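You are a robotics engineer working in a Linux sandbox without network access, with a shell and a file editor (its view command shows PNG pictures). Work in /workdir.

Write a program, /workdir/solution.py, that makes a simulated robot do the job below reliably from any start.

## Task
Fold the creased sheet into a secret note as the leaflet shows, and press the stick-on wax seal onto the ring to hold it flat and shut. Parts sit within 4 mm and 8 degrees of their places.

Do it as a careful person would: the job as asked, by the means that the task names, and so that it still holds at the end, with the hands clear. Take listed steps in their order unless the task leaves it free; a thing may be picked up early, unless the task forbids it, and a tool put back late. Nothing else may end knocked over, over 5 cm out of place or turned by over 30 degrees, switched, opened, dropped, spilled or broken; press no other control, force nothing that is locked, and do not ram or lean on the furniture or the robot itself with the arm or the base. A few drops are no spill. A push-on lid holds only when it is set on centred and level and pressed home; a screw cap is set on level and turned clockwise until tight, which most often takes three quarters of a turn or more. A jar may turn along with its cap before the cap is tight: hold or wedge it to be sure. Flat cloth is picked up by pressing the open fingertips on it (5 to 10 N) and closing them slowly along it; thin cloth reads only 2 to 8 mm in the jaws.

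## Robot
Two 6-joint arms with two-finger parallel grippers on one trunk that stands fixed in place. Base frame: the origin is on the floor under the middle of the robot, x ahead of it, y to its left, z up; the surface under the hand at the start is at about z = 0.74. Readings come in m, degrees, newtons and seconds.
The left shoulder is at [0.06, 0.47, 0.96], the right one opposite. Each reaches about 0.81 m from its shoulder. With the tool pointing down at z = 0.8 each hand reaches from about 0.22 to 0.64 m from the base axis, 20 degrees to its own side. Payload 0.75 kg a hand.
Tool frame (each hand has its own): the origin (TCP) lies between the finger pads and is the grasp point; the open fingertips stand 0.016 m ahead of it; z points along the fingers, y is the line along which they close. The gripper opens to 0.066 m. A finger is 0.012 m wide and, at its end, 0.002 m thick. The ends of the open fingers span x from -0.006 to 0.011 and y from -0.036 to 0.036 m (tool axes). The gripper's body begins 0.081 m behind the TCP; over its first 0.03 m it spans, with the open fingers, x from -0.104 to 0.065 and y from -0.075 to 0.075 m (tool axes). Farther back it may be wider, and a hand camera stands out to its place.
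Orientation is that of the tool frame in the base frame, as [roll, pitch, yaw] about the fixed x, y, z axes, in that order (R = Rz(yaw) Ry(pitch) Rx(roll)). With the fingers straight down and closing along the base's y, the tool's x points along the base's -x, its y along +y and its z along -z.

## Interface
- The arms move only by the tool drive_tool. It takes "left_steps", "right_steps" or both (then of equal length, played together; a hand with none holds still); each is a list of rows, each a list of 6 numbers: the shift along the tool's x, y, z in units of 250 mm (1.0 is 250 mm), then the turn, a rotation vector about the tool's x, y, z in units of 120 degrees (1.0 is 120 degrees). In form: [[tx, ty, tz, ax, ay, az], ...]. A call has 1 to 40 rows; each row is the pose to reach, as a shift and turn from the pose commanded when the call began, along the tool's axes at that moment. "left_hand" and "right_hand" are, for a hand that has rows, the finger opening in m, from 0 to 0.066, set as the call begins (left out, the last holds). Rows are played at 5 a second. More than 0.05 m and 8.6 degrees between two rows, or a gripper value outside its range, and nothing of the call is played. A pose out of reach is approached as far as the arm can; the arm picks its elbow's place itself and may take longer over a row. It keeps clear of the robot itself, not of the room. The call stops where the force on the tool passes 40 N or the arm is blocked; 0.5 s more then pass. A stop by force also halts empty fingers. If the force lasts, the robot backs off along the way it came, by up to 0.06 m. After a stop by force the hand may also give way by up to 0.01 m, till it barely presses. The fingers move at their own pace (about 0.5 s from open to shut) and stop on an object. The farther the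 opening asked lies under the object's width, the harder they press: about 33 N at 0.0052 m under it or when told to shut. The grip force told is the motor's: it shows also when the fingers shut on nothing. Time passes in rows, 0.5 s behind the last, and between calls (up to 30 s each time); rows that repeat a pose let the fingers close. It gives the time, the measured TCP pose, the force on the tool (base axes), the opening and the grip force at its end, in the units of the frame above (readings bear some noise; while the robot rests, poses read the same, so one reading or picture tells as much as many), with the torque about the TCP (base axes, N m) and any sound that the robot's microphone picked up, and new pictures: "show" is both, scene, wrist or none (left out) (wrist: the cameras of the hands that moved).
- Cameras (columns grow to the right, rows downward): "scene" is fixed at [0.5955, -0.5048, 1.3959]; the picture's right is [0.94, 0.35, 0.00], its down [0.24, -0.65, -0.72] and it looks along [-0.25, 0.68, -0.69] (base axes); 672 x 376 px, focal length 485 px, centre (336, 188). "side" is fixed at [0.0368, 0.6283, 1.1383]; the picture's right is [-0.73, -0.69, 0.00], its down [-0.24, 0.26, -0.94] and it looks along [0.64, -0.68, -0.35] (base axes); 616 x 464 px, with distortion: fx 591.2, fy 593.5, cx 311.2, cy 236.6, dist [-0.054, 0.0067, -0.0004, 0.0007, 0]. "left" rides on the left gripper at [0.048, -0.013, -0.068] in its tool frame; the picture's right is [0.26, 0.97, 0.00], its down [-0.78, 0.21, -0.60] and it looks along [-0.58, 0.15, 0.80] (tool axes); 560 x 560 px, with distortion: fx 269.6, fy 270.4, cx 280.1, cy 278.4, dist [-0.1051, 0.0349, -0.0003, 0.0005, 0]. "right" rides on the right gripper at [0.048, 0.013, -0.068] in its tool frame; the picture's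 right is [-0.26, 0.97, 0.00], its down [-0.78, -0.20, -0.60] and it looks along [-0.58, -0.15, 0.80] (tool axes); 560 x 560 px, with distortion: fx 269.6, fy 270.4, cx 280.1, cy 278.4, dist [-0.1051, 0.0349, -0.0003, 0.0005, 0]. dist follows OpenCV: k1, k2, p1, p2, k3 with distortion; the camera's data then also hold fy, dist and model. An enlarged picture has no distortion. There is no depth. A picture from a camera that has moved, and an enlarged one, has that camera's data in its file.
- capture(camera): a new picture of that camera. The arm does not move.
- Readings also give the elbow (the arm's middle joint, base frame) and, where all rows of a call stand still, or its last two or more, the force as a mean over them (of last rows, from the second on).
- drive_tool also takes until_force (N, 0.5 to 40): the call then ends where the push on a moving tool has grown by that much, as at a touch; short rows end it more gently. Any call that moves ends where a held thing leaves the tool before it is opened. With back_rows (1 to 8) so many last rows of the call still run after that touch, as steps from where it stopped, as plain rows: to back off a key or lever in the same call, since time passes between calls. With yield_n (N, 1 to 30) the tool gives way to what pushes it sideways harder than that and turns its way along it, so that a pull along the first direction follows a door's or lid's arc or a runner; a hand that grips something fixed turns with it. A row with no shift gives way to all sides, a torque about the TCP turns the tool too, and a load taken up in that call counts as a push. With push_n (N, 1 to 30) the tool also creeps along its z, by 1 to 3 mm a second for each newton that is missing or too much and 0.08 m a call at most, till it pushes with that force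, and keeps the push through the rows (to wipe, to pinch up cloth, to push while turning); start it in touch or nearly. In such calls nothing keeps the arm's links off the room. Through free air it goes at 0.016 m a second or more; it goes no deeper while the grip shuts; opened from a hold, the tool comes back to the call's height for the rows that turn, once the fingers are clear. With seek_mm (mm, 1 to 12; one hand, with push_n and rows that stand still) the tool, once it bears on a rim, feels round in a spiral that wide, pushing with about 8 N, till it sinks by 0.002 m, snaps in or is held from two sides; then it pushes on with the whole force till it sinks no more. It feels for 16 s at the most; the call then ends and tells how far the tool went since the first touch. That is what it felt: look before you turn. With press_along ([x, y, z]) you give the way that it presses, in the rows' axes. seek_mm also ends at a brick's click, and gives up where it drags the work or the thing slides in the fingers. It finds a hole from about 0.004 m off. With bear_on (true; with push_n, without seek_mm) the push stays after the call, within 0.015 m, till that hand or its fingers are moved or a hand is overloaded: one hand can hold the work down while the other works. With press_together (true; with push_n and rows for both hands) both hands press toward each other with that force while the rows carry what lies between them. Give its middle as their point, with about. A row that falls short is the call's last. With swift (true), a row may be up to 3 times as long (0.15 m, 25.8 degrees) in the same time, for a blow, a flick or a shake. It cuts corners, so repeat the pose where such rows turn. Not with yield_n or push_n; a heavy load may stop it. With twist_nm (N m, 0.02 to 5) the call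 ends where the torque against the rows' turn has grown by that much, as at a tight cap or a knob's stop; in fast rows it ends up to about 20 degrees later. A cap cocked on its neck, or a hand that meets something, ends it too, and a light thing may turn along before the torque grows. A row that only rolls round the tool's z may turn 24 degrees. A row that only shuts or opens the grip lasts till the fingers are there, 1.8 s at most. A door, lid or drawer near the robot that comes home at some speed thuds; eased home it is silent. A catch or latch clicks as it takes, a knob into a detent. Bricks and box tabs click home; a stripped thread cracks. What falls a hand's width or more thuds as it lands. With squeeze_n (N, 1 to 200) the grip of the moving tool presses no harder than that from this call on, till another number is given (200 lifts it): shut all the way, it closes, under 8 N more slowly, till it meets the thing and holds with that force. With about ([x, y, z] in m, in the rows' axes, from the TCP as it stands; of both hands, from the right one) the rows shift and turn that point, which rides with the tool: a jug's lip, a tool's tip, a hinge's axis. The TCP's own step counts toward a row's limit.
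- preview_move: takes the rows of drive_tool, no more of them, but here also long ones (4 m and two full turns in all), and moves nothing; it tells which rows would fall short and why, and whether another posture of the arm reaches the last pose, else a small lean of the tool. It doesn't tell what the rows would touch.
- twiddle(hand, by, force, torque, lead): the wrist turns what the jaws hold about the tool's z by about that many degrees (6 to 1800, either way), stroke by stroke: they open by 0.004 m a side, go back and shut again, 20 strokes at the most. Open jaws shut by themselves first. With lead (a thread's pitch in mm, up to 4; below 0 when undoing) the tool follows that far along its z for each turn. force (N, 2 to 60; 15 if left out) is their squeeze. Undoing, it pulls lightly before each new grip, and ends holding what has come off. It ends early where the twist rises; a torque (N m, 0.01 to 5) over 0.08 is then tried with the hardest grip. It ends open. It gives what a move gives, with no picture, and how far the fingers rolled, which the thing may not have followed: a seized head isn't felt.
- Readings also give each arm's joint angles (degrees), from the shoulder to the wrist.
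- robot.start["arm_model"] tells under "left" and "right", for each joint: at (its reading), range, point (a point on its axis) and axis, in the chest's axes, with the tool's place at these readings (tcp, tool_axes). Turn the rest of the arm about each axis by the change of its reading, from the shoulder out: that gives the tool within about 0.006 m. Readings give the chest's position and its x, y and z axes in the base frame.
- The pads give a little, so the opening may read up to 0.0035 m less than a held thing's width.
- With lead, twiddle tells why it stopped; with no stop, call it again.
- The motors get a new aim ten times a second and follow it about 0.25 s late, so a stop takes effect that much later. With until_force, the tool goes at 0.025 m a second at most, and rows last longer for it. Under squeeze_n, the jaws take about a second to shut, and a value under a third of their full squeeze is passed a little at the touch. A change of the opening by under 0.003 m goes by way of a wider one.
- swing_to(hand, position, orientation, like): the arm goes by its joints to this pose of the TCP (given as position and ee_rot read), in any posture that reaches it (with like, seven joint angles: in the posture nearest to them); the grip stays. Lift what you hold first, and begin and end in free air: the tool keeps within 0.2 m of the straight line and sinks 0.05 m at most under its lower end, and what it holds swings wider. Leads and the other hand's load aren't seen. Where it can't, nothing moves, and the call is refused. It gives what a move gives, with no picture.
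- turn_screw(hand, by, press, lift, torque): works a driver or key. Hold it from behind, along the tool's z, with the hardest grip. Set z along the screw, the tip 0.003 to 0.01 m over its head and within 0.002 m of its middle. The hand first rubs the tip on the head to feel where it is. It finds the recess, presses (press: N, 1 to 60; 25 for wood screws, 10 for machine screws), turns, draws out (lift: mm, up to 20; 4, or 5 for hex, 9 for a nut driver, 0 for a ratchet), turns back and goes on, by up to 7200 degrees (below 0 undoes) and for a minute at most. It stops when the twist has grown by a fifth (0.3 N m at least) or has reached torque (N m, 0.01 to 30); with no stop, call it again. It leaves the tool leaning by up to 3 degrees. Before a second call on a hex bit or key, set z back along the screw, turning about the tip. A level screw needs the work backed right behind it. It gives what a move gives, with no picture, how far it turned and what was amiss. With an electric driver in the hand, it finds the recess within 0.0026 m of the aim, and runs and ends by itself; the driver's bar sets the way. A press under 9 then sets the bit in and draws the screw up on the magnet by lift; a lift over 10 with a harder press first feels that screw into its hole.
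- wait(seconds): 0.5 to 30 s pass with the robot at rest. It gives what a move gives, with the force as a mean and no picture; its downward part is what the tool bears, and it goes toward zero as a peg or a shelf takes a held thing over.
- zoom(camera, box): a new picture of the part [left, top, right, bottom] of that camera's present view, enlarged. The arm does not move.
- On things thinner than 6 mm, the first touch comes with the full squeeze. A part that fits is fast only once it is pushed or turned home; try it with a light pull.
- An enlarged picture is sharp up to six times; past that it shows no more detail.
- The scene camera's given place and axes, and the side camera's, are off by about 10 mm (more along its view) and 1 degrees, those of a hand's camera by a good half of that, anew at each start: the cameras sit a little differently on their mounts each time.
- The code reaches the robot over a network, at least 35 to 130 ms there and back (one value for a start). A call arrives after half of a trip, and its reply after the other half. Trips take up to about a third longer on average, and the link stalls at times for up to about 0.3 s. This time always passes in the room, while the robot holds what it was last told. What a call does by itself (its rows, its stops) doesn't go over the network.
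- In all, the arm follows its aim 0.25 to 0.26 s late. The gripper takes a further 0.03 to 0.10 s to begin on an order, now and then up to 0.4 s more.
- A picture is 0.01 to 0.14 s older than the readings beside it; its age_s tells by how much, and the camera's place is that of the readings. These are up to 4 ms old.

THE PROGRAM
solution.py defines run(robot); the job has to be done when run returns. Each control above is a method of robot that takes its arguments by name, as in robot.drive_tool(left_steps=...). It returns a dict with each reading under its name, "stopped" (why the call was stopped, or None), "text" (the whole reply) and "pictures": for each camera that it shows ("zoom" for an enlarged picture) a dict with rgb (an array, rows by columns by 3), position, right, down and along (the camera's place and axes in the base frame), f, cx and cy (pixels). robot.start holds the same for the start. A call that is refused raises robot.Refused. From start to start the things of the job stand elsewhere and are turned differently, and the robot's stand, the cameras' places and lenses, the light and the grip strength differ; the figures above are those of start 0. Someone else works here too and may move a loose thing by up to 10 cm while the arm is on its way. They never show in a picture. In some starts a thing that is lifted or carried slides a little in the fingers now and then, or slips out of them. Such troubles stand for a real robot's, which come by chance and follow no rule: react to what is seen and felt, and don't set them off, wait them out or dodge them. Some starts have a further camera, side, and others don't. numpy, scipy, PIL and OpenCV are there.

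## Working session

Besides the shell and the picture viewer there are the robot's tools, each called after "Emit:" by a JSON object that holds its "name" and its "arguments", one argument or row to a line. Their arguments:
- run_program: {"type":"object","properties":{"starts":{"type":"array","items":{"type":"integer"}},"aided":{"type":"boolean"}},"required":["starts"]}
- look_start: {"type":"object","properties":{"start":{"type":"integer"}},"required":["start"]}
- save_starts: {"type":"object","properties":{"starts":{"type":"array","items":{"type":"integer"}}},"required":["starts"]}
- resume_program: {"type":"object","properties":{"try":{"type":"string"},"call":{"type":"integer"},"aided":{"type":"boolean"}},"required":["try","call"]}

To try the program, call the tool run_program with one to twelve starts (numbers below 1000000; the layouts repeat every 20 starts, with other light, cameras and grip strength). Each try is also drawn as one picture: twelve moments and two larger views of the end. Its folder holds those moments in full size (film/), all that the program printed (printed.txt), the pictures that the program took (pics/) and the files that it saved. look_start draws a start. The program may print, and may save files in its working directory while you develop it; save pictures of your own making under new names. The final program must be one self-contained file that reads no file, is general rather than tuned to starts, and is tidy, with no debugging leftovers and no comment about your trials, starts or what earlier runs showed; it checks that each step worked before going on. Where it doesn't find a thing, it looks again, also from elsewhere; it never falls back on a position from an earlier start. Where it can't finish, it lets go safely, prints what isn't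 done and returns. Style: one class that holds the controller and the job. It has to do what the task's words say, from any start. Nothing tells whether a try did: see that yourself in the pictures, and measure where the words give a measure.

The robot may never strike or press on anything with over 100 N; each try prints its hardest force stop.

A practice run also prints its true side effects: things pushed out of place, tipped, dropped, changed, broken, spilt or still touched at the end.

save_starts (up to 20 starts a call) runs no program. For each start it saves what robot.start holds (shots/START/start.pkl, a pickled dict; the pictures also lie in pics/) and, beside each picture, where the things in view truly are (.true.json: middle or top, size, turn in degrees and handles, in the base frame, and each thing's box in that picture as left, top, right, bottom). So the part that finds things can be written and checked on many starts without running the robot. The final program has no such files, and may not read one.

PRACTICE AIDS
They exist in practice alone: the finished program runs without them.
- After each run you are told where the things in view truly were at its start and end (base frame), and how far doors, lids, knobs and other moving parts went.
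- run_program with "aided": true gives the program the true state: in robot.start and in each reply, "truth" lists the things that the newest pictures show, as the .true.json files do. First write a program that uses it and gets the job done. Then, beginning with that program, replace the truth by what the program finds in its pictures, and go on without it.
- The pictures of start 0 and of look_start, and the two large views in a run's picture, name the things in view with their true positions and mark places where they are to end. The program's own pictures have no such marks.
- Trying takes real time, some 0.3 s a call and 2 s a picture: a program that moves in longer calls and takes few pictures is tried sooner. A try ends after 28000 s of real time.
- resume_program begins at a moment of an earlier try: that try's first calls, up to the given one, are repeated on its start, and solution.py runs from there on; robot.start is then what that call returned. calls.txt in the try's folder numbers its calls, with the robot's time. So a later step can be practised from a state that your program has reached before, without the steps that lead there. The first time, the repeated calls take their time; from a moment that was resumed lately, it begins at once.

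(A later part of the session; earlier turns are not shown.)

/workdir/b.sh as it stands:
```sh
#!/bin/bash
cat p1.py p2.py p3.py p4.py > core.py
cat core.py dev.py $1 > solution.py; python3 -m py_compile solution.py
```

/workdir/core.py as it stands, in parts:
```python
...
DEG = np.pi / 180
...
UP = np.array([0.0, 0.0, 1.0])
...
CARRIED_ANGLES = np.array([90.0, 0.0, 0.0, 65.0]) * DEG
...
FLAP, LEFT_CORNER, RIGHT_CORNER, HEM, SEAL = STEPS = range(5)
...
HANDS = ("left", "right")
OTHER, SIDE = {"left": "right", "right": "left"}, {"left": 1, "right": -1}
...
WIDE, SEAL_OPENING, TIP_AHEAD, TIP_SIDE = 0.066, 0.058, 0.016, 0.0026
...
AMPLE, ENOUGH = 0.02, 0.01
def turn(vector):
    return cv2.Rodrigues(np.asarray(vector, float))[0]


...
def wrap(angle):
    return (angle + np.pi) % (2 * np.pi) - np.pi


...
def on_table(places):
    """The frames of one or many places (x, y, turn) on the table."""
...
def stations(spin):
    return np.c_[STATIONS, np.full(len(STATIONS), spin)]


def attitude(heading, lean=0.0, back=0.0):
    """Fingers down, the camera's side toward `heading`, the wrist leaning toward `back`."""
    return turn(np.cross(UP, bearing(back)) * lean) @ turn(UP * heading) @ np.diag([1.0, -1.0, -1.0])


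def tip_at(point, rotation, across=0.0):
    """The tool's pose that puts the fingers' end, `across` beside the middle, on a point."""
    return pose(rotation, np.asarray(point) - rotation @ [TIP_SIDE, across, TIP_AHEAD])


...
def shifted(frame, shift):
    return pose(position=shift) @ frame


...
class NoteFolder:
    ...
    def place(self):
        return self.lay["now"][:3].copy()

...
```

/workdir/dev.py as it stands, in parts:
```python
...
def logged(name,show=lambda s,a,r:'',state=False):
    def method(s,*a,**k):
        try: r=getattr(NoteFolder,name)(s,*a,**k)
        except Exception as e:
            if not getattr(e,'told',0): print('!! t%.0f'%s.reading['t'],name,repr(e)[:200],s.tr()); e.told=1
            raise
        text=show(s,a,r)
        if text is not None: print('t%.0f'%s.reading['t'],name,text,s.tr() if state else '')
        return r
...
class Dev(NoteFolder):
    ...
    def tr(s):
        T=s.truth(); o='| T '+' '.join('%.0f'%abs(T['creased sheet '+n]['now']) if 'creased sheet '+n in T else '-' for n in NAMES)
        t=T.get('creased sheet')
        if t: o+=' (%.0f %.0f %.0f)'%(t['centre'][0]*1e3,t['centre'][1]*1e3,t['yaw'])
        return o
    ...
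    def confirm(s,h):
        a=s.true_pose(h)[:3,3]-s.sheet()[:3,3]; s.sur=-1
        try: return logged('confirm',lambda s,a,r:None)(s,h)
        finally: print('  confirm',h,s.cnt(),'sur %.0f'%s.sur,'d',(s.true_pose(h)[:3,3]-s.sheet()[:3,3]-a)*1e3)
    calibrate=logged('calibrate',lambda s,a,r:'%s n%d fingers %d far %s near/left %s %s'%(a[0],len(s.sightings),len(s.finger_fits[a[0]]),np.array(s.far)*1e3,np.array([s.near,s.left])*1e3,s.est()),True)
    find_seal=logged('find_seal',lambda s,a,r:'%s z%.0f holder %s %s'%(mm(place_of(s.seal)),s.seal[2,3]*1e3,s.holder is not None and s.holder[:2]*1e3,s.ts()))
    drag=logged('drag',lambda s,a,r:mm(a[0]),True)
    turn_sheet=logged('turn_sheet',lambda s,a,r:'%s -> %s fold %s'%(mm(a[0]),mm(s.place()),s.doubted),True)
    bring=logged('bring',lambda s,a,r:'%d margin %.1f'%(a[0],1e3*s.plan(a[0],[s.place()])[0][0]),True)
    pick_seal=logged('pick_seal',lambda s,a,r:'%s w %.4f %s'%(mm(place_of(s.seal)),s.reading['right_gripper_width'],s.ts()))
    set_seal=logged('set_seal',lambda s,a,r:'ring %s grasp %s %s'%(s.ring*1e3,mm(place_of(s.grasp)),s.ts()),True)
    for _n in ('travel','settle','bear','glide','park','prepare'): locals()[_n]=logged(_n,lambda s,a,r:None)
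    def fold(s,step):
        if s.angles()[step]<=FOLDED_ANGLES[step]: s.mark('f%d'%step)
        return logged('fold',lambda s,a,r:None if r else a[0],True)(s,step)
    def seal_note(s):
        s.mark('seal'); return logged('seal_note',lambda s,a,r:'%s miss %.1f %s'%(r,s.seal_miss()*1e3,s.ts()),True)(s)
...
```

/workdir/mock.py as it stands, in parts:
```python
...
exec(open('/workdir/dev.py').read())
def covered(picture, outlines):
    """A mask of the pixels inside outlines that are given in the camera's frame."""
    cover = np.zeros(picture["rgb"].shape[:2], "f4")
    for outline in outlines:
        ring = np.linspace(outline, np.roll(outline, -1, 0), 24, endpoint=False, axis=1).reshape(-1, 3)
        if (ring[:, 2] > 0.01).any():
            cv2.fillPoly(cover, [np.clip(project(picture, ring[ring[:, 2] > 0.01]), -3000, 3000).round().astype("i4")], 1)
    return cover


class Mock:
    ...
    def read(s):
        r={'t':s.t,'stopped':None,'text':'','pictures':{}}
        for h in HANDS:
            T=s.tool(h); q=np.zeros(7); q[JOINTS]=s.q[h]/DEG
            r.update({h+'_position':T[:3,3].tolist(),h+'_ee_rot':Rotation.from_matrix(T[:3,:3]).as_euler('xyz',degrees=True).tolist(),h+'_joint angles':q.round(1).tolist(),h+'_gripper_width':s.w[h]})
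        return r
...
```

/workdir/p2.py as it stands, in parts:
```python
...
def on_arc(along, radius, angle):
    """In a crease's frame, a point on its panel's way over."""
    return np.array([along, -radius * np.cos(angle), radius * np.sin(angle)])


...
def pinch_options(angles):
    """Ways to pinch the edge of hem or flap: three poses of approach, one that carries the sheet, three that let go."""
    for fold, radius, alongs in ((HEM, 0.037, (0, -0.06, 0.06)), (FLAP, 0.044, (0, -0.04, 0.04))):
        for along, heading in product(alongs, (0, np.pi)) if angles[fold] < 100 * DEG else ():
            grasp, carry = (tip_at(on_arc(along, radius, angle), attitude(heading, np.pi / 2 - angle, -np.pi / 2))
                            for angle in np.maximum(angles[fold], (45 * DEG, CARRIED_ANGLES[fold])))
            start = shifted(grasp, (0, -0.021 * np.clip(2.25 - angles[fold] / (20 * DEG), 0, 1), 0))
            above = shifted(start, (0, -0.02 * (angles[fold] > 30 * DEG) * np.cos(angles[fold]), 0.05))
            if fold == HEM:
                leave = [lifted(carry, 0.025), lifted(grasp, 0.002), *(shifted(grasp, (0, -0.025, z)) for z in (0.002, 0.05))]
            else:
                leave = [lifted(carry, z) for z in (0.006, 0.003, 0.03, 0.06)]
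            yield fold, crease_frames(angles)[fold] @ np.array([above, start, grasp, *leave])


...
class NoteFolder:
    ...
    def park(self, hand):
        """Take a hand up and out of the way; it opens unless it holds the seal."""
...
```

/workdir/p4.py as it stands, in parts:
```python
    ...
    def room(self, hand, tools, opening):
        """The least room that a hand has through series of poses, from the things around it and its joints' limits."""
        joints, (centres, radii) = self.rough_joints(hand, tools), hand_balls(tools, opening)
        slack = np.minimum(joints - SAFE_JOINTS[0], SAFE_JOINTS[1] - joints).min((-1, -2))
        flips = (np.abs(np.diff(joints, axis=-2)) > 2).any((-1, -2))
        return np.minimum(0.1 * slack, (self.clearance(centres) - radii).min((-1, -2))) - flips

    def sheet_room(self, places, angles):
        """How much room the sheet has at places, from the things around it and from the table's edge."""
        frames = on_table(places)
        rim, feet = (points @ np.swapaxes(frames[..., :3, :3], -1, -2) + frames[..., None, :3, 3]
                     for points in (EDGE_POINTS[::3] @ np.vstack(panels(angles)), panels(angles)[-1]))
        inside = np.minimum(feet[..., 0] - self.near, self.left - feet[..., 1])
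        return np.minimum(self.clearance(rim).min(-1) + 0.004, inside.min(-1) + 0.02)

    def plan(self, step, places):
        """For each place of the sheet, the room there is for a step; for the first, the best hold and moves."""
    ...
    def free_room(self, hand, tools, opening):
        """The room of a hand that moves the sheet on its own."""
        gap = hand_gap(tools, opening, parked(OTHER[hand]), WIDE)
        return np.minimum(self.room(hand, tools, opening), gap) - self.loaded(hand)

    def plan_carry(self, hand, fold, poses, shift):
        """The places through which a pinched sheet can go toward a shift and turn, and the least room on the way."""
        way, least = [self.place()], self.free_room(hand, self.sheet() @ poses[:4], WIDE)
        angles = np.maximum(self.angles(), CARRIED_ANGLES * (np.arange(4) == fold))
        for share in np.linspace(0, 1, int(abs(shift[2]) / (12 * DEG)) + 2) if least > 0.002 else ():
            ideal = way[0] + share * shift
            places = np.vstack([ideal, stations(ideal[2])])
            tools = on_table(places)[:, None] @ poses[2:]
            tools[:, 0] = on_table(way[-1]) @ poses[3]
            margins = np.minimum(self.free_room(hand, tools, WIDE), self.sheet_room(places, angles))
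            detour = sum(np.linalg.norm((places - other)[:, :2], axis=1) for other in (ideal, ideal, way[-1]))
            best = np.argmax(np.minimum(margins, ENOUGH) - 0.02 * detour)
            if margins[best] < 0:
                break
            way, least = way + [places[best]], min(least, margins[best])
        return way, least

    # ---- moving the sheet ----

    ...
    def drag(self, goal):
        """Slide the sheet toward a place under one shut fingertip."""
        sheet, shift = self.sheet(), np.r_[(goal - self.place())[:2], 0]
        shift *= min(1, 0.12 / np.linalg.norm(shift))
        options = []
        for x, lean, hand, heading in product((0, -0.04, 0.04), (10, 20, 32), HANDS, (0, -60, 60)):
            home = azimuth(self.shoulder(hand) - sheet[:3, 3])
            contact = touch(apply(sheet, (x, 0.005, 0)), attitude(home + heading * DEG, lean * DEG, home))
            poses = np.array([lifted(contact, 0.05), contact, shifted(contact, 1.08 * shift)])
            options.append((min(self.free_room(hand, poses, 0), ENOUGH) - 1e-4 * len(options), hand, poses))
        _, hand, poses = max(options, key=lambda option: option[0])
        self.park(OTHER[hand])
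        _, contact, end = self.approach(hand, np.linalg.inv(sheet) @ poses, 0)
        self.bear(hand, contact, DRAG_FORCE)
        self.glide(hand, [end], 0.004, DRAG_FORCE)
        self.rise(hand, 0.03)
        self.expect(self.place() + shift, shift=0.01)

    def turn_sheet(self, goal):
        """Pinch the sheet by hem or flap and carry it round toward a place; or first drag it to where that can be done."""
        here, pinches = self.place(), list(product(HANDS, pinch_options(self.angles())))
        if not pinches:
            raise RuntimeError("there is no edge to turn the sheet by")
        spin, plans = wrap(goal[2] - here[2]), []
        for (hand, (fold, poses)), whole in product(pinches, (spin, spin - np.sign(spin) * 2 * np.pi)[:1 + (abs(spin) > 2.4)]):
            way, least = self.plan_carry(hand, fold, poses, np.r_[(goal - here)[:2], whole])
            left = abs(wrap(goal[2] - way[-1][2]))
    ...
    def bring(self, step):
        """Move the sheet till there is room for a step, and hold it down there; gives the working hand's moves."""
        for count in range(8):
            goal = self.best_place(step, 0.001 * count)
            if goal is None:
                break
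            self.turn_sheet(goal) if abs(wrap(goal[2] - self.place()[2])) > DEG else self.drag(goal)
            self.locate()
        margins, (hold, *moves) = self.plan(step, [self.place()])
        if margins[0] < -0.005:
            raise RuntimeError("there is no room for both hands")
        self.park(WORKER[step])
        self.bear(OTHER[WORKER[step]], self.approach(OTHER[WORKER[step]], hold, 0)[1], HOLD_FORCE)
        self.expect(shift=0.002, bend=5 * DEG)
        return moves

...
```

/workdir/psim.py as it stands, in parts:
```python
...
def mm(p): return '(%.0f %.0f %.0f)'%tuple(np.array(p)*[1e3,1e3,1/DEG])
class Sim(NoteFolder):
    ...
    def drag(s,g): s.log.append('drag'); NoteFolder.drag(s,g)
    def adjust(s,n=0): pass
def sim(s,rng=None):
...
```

```bash
cd /workdir; python3 - <<'E'
s=open('p2.py').read()
a=s.index("        for along, heading in product(alongs, (0, np.pi))"); b=s.index("            start = shifted(grasp, (0, -0.021")
s=s[:a]+'''        for skew, along, heading in product((0, -28 * DEG, 28 * DEG), alongs, (0, np.pi)) if angles[fold] < 100 * DEG else ():
            grasp, carry = (tip_at(on_arc(along, radius + 0.005 * abs(skew), angle),
                                   attitude(heading, np.pi / 2 - angle, -np.pi / 2) @ turn((0, skew, 0)))
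                            for angle in np.maximum(angles[fold], (45 * DEG, CARRIED_ANGLES[fold])))
'''+s[b:]
open('p2.py','w').write(s)
s=open('p4.py').read()
a=s.index("    def plan_carry("); b=s.index("    # ---- moving the sheet")
s=s[:a]+'''    def plan_carry(self, hand, fold, poses, start, goal):
        """The ways on which a pinched sheet can go from a place toward a goal and be let go, each with its least room."""
        way, least = [start], self.free_room(hand, on_table(start) @ poses[:4], WIDE)
        angles = np.maximum(self.angles(), CARRIED_ANGLES * (np.arange(4) == fold))
        for ideal in np.linspace(start, goal, int(abs(goal[2] - start[2]) / (12 * DEG)) + 2)[1:]:
            if least < 0:
                return
            places = np.vstack([ideal, way[-1] * (1, 1, 0) + UP * ideal[2], stations(ideal[2])[::4]])
            tools = on_table(places)[:, None] @ poses[2:]
            tools[:, 0] = on_table(way[-1]) @ poses[3]
            passing = np.minimum(self.free_room(hand, tools[:, :2], WIDE), np.minimum(self.sheet_room(places, angles), AMPLE))
            ending = np.minimum(self.free_room(hand, tools, WIDE), passing)
            detour = sum(np.linalg.norm((places - other)[:, :2], axis=1) for other in (ideal, ideal, way[-1]))
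            best = np.argmax(passing + np.clip(ending, -ENOUGH, ENOUGH) / 2 - 0.04 * detour)
            way, least = way + [places[best]], min(least, passing[best])
            yield way, min(least, ending[best])

    def plan_turn(self, goal, leeway):
        """The best pinch to turn the sheet toward a goal, from where it lies or from a better place: hand, fold, poses, way."""
        here, plans = self.place(), []
        spin, places = wrap(goal[2] - here[2]), np.vstack([here, stations(here[2])])
        distances, fitting = np.linalg.norm(places - here, axis=1), np.minimum(self.sheet_room(places, self.angles()), AMPLE)
        for rank, ((fold, poses), hand) in enumerate(product(pinch_options(self.angles()), HANDS)):
            margins = np.minimum(self.free_room(hand, on_table(places)[:, None] @ poses[:4], WIDE), fitting)
            better = np.argmax(margins - 0.03 * distances)
            for start, whole in product({0, better * (distances[better] > 0.012)}, (spin, spin - np.sign(spin) * 2 * np.pi)):
                ways = self.plan_carry(hand, fold, poses, places[start], np.r_[goal[:2], here[2] + whole])
                for way, least in ways if abs(whole) < 3.9 else ():
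                    left = abs(wrap(goal[2] - way[-1][2]))
                    cost = 0.004 * (left + (left > DEG)) + (0.003 + leeway) * (start > 0) + 3e-5 * rank
                    if least > 0 and left < max(abs(spin) - 25 * DEG, DEG):
                        plans.append((min(least, 0.012) - cost, hand, fold, poses, way))
        if not plans:
            raise RuntimeError("there is no room to turn the sheet")
        return max(plans, key=lambda plan: plan[0])[1:]

'''+s[b:]
a=s.index("    def turn_sheet("); b=s.index("        self.park(OTHER[hand])\n        _, start, grasp, carry")
s=s[:a]+'''    def turn_sheet(self, goal, leeway):
        """Pinch the sheet by hem or flap and carry it round toward a place; or first drag it to where that can be done."""
        hand, fold, poses, way = self.plan_turn(goal, leeway)
        if np.any(way[0] != self.place()):
            return self.drag(way[0])
'''+s[b:]
s=s.replace("self.turn_sheet(goal) if abs","self.turn_sheet(goal, 0.001 * count) if abs")
open('p4.py','w').write(s)
E
./b.sh; sed -i 's/    def adjust(s,n=0): pass/    def adjust(s,n=0): pass\n    def plan_turn(s,*a):\n        r=NoteFolder.plan_turn(s,*a); s.log.append("[%s%s %.0f]"%(r[0][0],"F..H"[r[1]],r[2][2][0,2]*100)); return r/' psim.py
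(python3 psim.py 0 1 2 3 4 5 6 7 8 9 > /tmp/a.txt 2>&1 &  python3 psim.py 10 11 12 13 14 15 16 17 18 19 > /tmp/b.txt 2>&1; wait); cat /tmp/a.txt /tmp/b.txt | cut -c1-330
```

```text
0 (486 108 97) [lF -0] drag l31 (374 151 97) [lF -47] l13 (338 162 0) drag l30 (350 82 0) S0:20 drag l38 (410 66 0) S1:18 drag l36 (350 130 0) S2:19 S3:20 drag l36 (350 18 0) S4:20 11s
1 (404 55 -58) [rF -0] r13 (350 50 0) S0:20 drag l35 (410 50 0) S1:18 drag l36 (338 114 0) S2:19 S3:20 drag l38 (338 18 0) S4:20 7s
2 (408 105 -143) [lF 47] l50 (386 98 -360) S0:18 S1:12 S2:17 S3:20 drag l37 (350 18 -360) S4:20 6s
3 (438 161 -94) [lF -0] l23 (403 64 0) S0:19 S1:18 drag l28 (344 168 0) S2:18 S3:20 drag l30 (339 48 0) S4:12 6s
4 (398 91 -115) [lF -47] l4 (362 82 -0) S0:20 drag l44 (398 82 -0) S1:17 drag l45 (362 66 -0) S2:16 S3:20 drag l38 (350 18 -0) S4:20 6s
5 (427 241 -71) [lF -0] l24 (362 114 0) S0:18 drag l41 (410 82 0) S1:18 drag l38 (338 114 0) S2:19 S3:20 drag l38 (338 18 0) S4:20 7s
6 (410 28 -90) [rF -47] drag l28 (422 82 -90) [rF -47] r13 (350 -14 0) drag l30 (350 2 0) S0:20 drag l34 (374 66 0) S1:14 drag l45 (338 50 0) S2:16 S3:20 S4:12 10s
7 (480 78 172) [lF -0] l31 (422 82 0) S0:18 S1:15 drag l40 (398 114 0) S2:17 S3:20 drag l15 (418 -4 0) S4:12 7s
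8 (427 132 -112) [lF -47] l19 (386 98 0) S0:18 S1:12 drag l38 (338 114 0) S2:18 S3:18 drag l36 (350 18 0) S4:20 6s
9 (424 106 -24) [lH -0] l35 (410 82 0) S0:18 S1:18 drag l42 (398 114 0) S2:17 S3:20 drag l15 (418 -4 0) S4:12 6s
10 (455 61 -50) [lF 47] l26 (434 34 -0) S0:15 S1:18 drag l27 (398 114 -0) S2:17 S3:20 drag l15 (418 -4 -0) S4:12 7s
11 (396 58 -110) [rF -0] drag l17 (422 -30 -110) [rF -0] r19 (410 18 -0) S0:20 S1:17 drag l27 (353 124 -0) S2:19 S3:20 drag l36 (350 18 -0) S4:20 9s
12 (467 42 -92) [lF -0] l27 (410 66 -0) S0:18 S1:18 drag l36 (350 130 -0) S2:19 S3:20 drag l36 (350 18 -0) S4:20 7s
13 (416 124 -102) [lF -47] l10 (338 98 0) S0:18 drag l42 (398 82 0) S1:17 drag l38 (338 114 0) S2:18 S3:20 drag l38 (338 18 0) S4:20 7s
14 (437 124 -96) [lF -0] l22 (362 114 0) S0:18 drag l42 (386 114 0) S1:12 drag l26 (338 178 0) S2:18 S3:18 drag l28 (347 58 0) drag l38 (350 18 0) S4:19 7s
15 (408 175 105) [lF -0] drag l27 (314 162 105) [lF -0] l15 (338 98 0) S0:20 drag l42 (386 66 0) S1:15 drag l43 (350 66 0) S2:16 S3:20 drag l40 (338 18 0) S4:20 10s
16 (364 35 -91) [rF 47] drag r18 (410 -30 -91) [rF 47] r3 (338 -30 -0) drag l27 (338 18 -0) S0:18 drag l27 (362 -14 -0) S1:2 drag l28 (338 2 -0) S2:2 S3:20 drag l29 (326 -30 -0) S4:10 9s
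17 (383 138 93) [lF -0] drag l20 (290 178 93) [lF -0] l14 (350 82 0) S0:20 drag l38 (410 66 0) S1:18 drag l39 (362 66 0) S2:17 S3:20 drag l38 (350 18 0) S4:20 9s
18 (367 74 -95) [lF -0] drag l42 (446 130 -95) [lF -0] l31 (338 98 -0) S0:20 drag l42 (398 114 -0) S1:17 S2:16 S3:20 drag l39 (338 18 -0) S4:20 8s
19 (412 103 9) drag l45 (362 98 9) S0:18 drag l45 (398 98 9) S1:11 S2:17 S3:20 drag l37 (350 18 9) S4:20 7s
```

```bash
cd /workdir; python3 - <<'E'
s=open('p2.py').read()
s=s.replace("((HEM, 0.037, (0, -0.06, 0.06)), (FLAP, 0.044, (0, -0.04, 0.04)))","((FLAP, 0.044, (0, -0.04, 0.04)), (HEM, 0.037, (0, -0.06, 0.06)))")
open('p2.py','w').write(s)
s=open('dev.py').read()
s=s.replace("    bring=logged(","    plan_turn=logged('plan_turn',lambda s,a,r:'%s fold %d skew %.0f %s -> %s'%(r[0],r[1],r[2][2][0,2]*60,mm(r[3][0]),mm(r[3][-1])))\n    bring=logged(")
s=s.replace("repr(e)[:200],s.tr()); e.told=1","repr(e)[:200],s.tr(),[l for l in s.reading.get('text','').split('\\n') if 'reach' in l or 'stop' in l]); e.told=1")
open('dev.py','w').write(s)
E
./b.sh; python3 mock.py 0 | tail -3; tail -5 /tmp/mock0/log.txt | cut -c1-200
```

```text
  File "/workdir/mock.py", line 54, in capture
    fill([(s.k.near[0],y,TABLE),(far[0]+far[1]*y,y,TABLE),(far[0]+far[1]*(y+.1),y+.1,TABLE),(s.k.near[0],y+.1,TABLE)],(70,120,80))
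           ~~~~~~~~^^^
TypeError: 'float' object is not subscriptable
```

```bash
cd /workdir; sed -i 's/s.k.near\[0\]/s.k.near/g' mock.py; python3 mock.py 0 | tail -3; grep -v confirm /tmp/mock0/log.txt | cut -c1-150 | head -20
```

```text
!! t15 locate TypeError('list indices must be integers or slices, not str') | T - - - - []
Traceback (most recent call last):
  File "/workdir/mock.py", line 66, in <module>
    try: f=M(m); f.run(); print('END',m.t,np.linalg.inv(on_table(m.lay[:3]))@m.seal[:,3]*1e3)
                 ~~~~~^^
  File "<string>", line 1283, in run
  File "<string>", line 1263, in persist
  File "<string>", line 51, in locate
  File "<string>", line 11, in method
  File "<string>", line 867, in locate
  File "<string>", line 39, in recognise
  File "<string>", line 806, in recognise
  File "<string>", line 36, in fit_sheet
  File "<string>", line 775, in fit_sheet
  File "/workdir/mock.py", line 8, in covered
    cover = np.zeros(picture["rgb"].shape[:2], "f4")
                     ~~~~~~~^^^^^^^
TypeError: list indices must be integers or slices, not str
```

```bash
cd /workdir; sed -i 's/covered(/covered0(/g' mock.py; python3 mock.py 0 | tail -3; grep -v confirm /tmp/mock0/log.txt | cut -c1-150 | head -12
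```

```text
t15 locate 244/0 E [18. 16. 16. 20.] [486. 108.  97.] | T - - - -
t41 calibrate left n7 fingers 0 far [632. -80.] near/left [200. 400.] E [18. 16. 16. 20.] [486. 108.  97.] | T - - - -
t69 calibrate right n13 fingers 0 far [632. -80.] near/left [200. 400.] E [18. 16. 16. 20.] [486. 108.  97.] | T - - - -
t71 find_seal [ 503.  -147.1  -65. ] z785 holder [ 532.  -133.6]  
t71 plan_turn left fold 0 skew -0 [302. 178.  97.] -> [386.  66.   0.] 
t92 drag [302. 178.  97.] | T - - - -
t92 turn_sheet [386.  66.   0.] -> [374.  150.6  97. ] fold None | T - - - -
t95 locate 165/0 E [18. 16. 16. 20.] [374. 150.  97.] | T - - - -
t95 plan_turn left fold 0 skew -28 [374.  150.5  97. ] -> [338. 162.   0.] 
t118 turn_sheet [362.  82.   0.] -> [338. 162.   0.] fold 0 | T - - - -
  views [('138/0', [49.0, 16.0, 16.0, 20.0]), ('160/0', [49.0, 16.0, 16.0, 20.0])]
t131 locate 160/0 E [49. 16. 16. 20.] [338. 162.  -0.] | T - - - -
```

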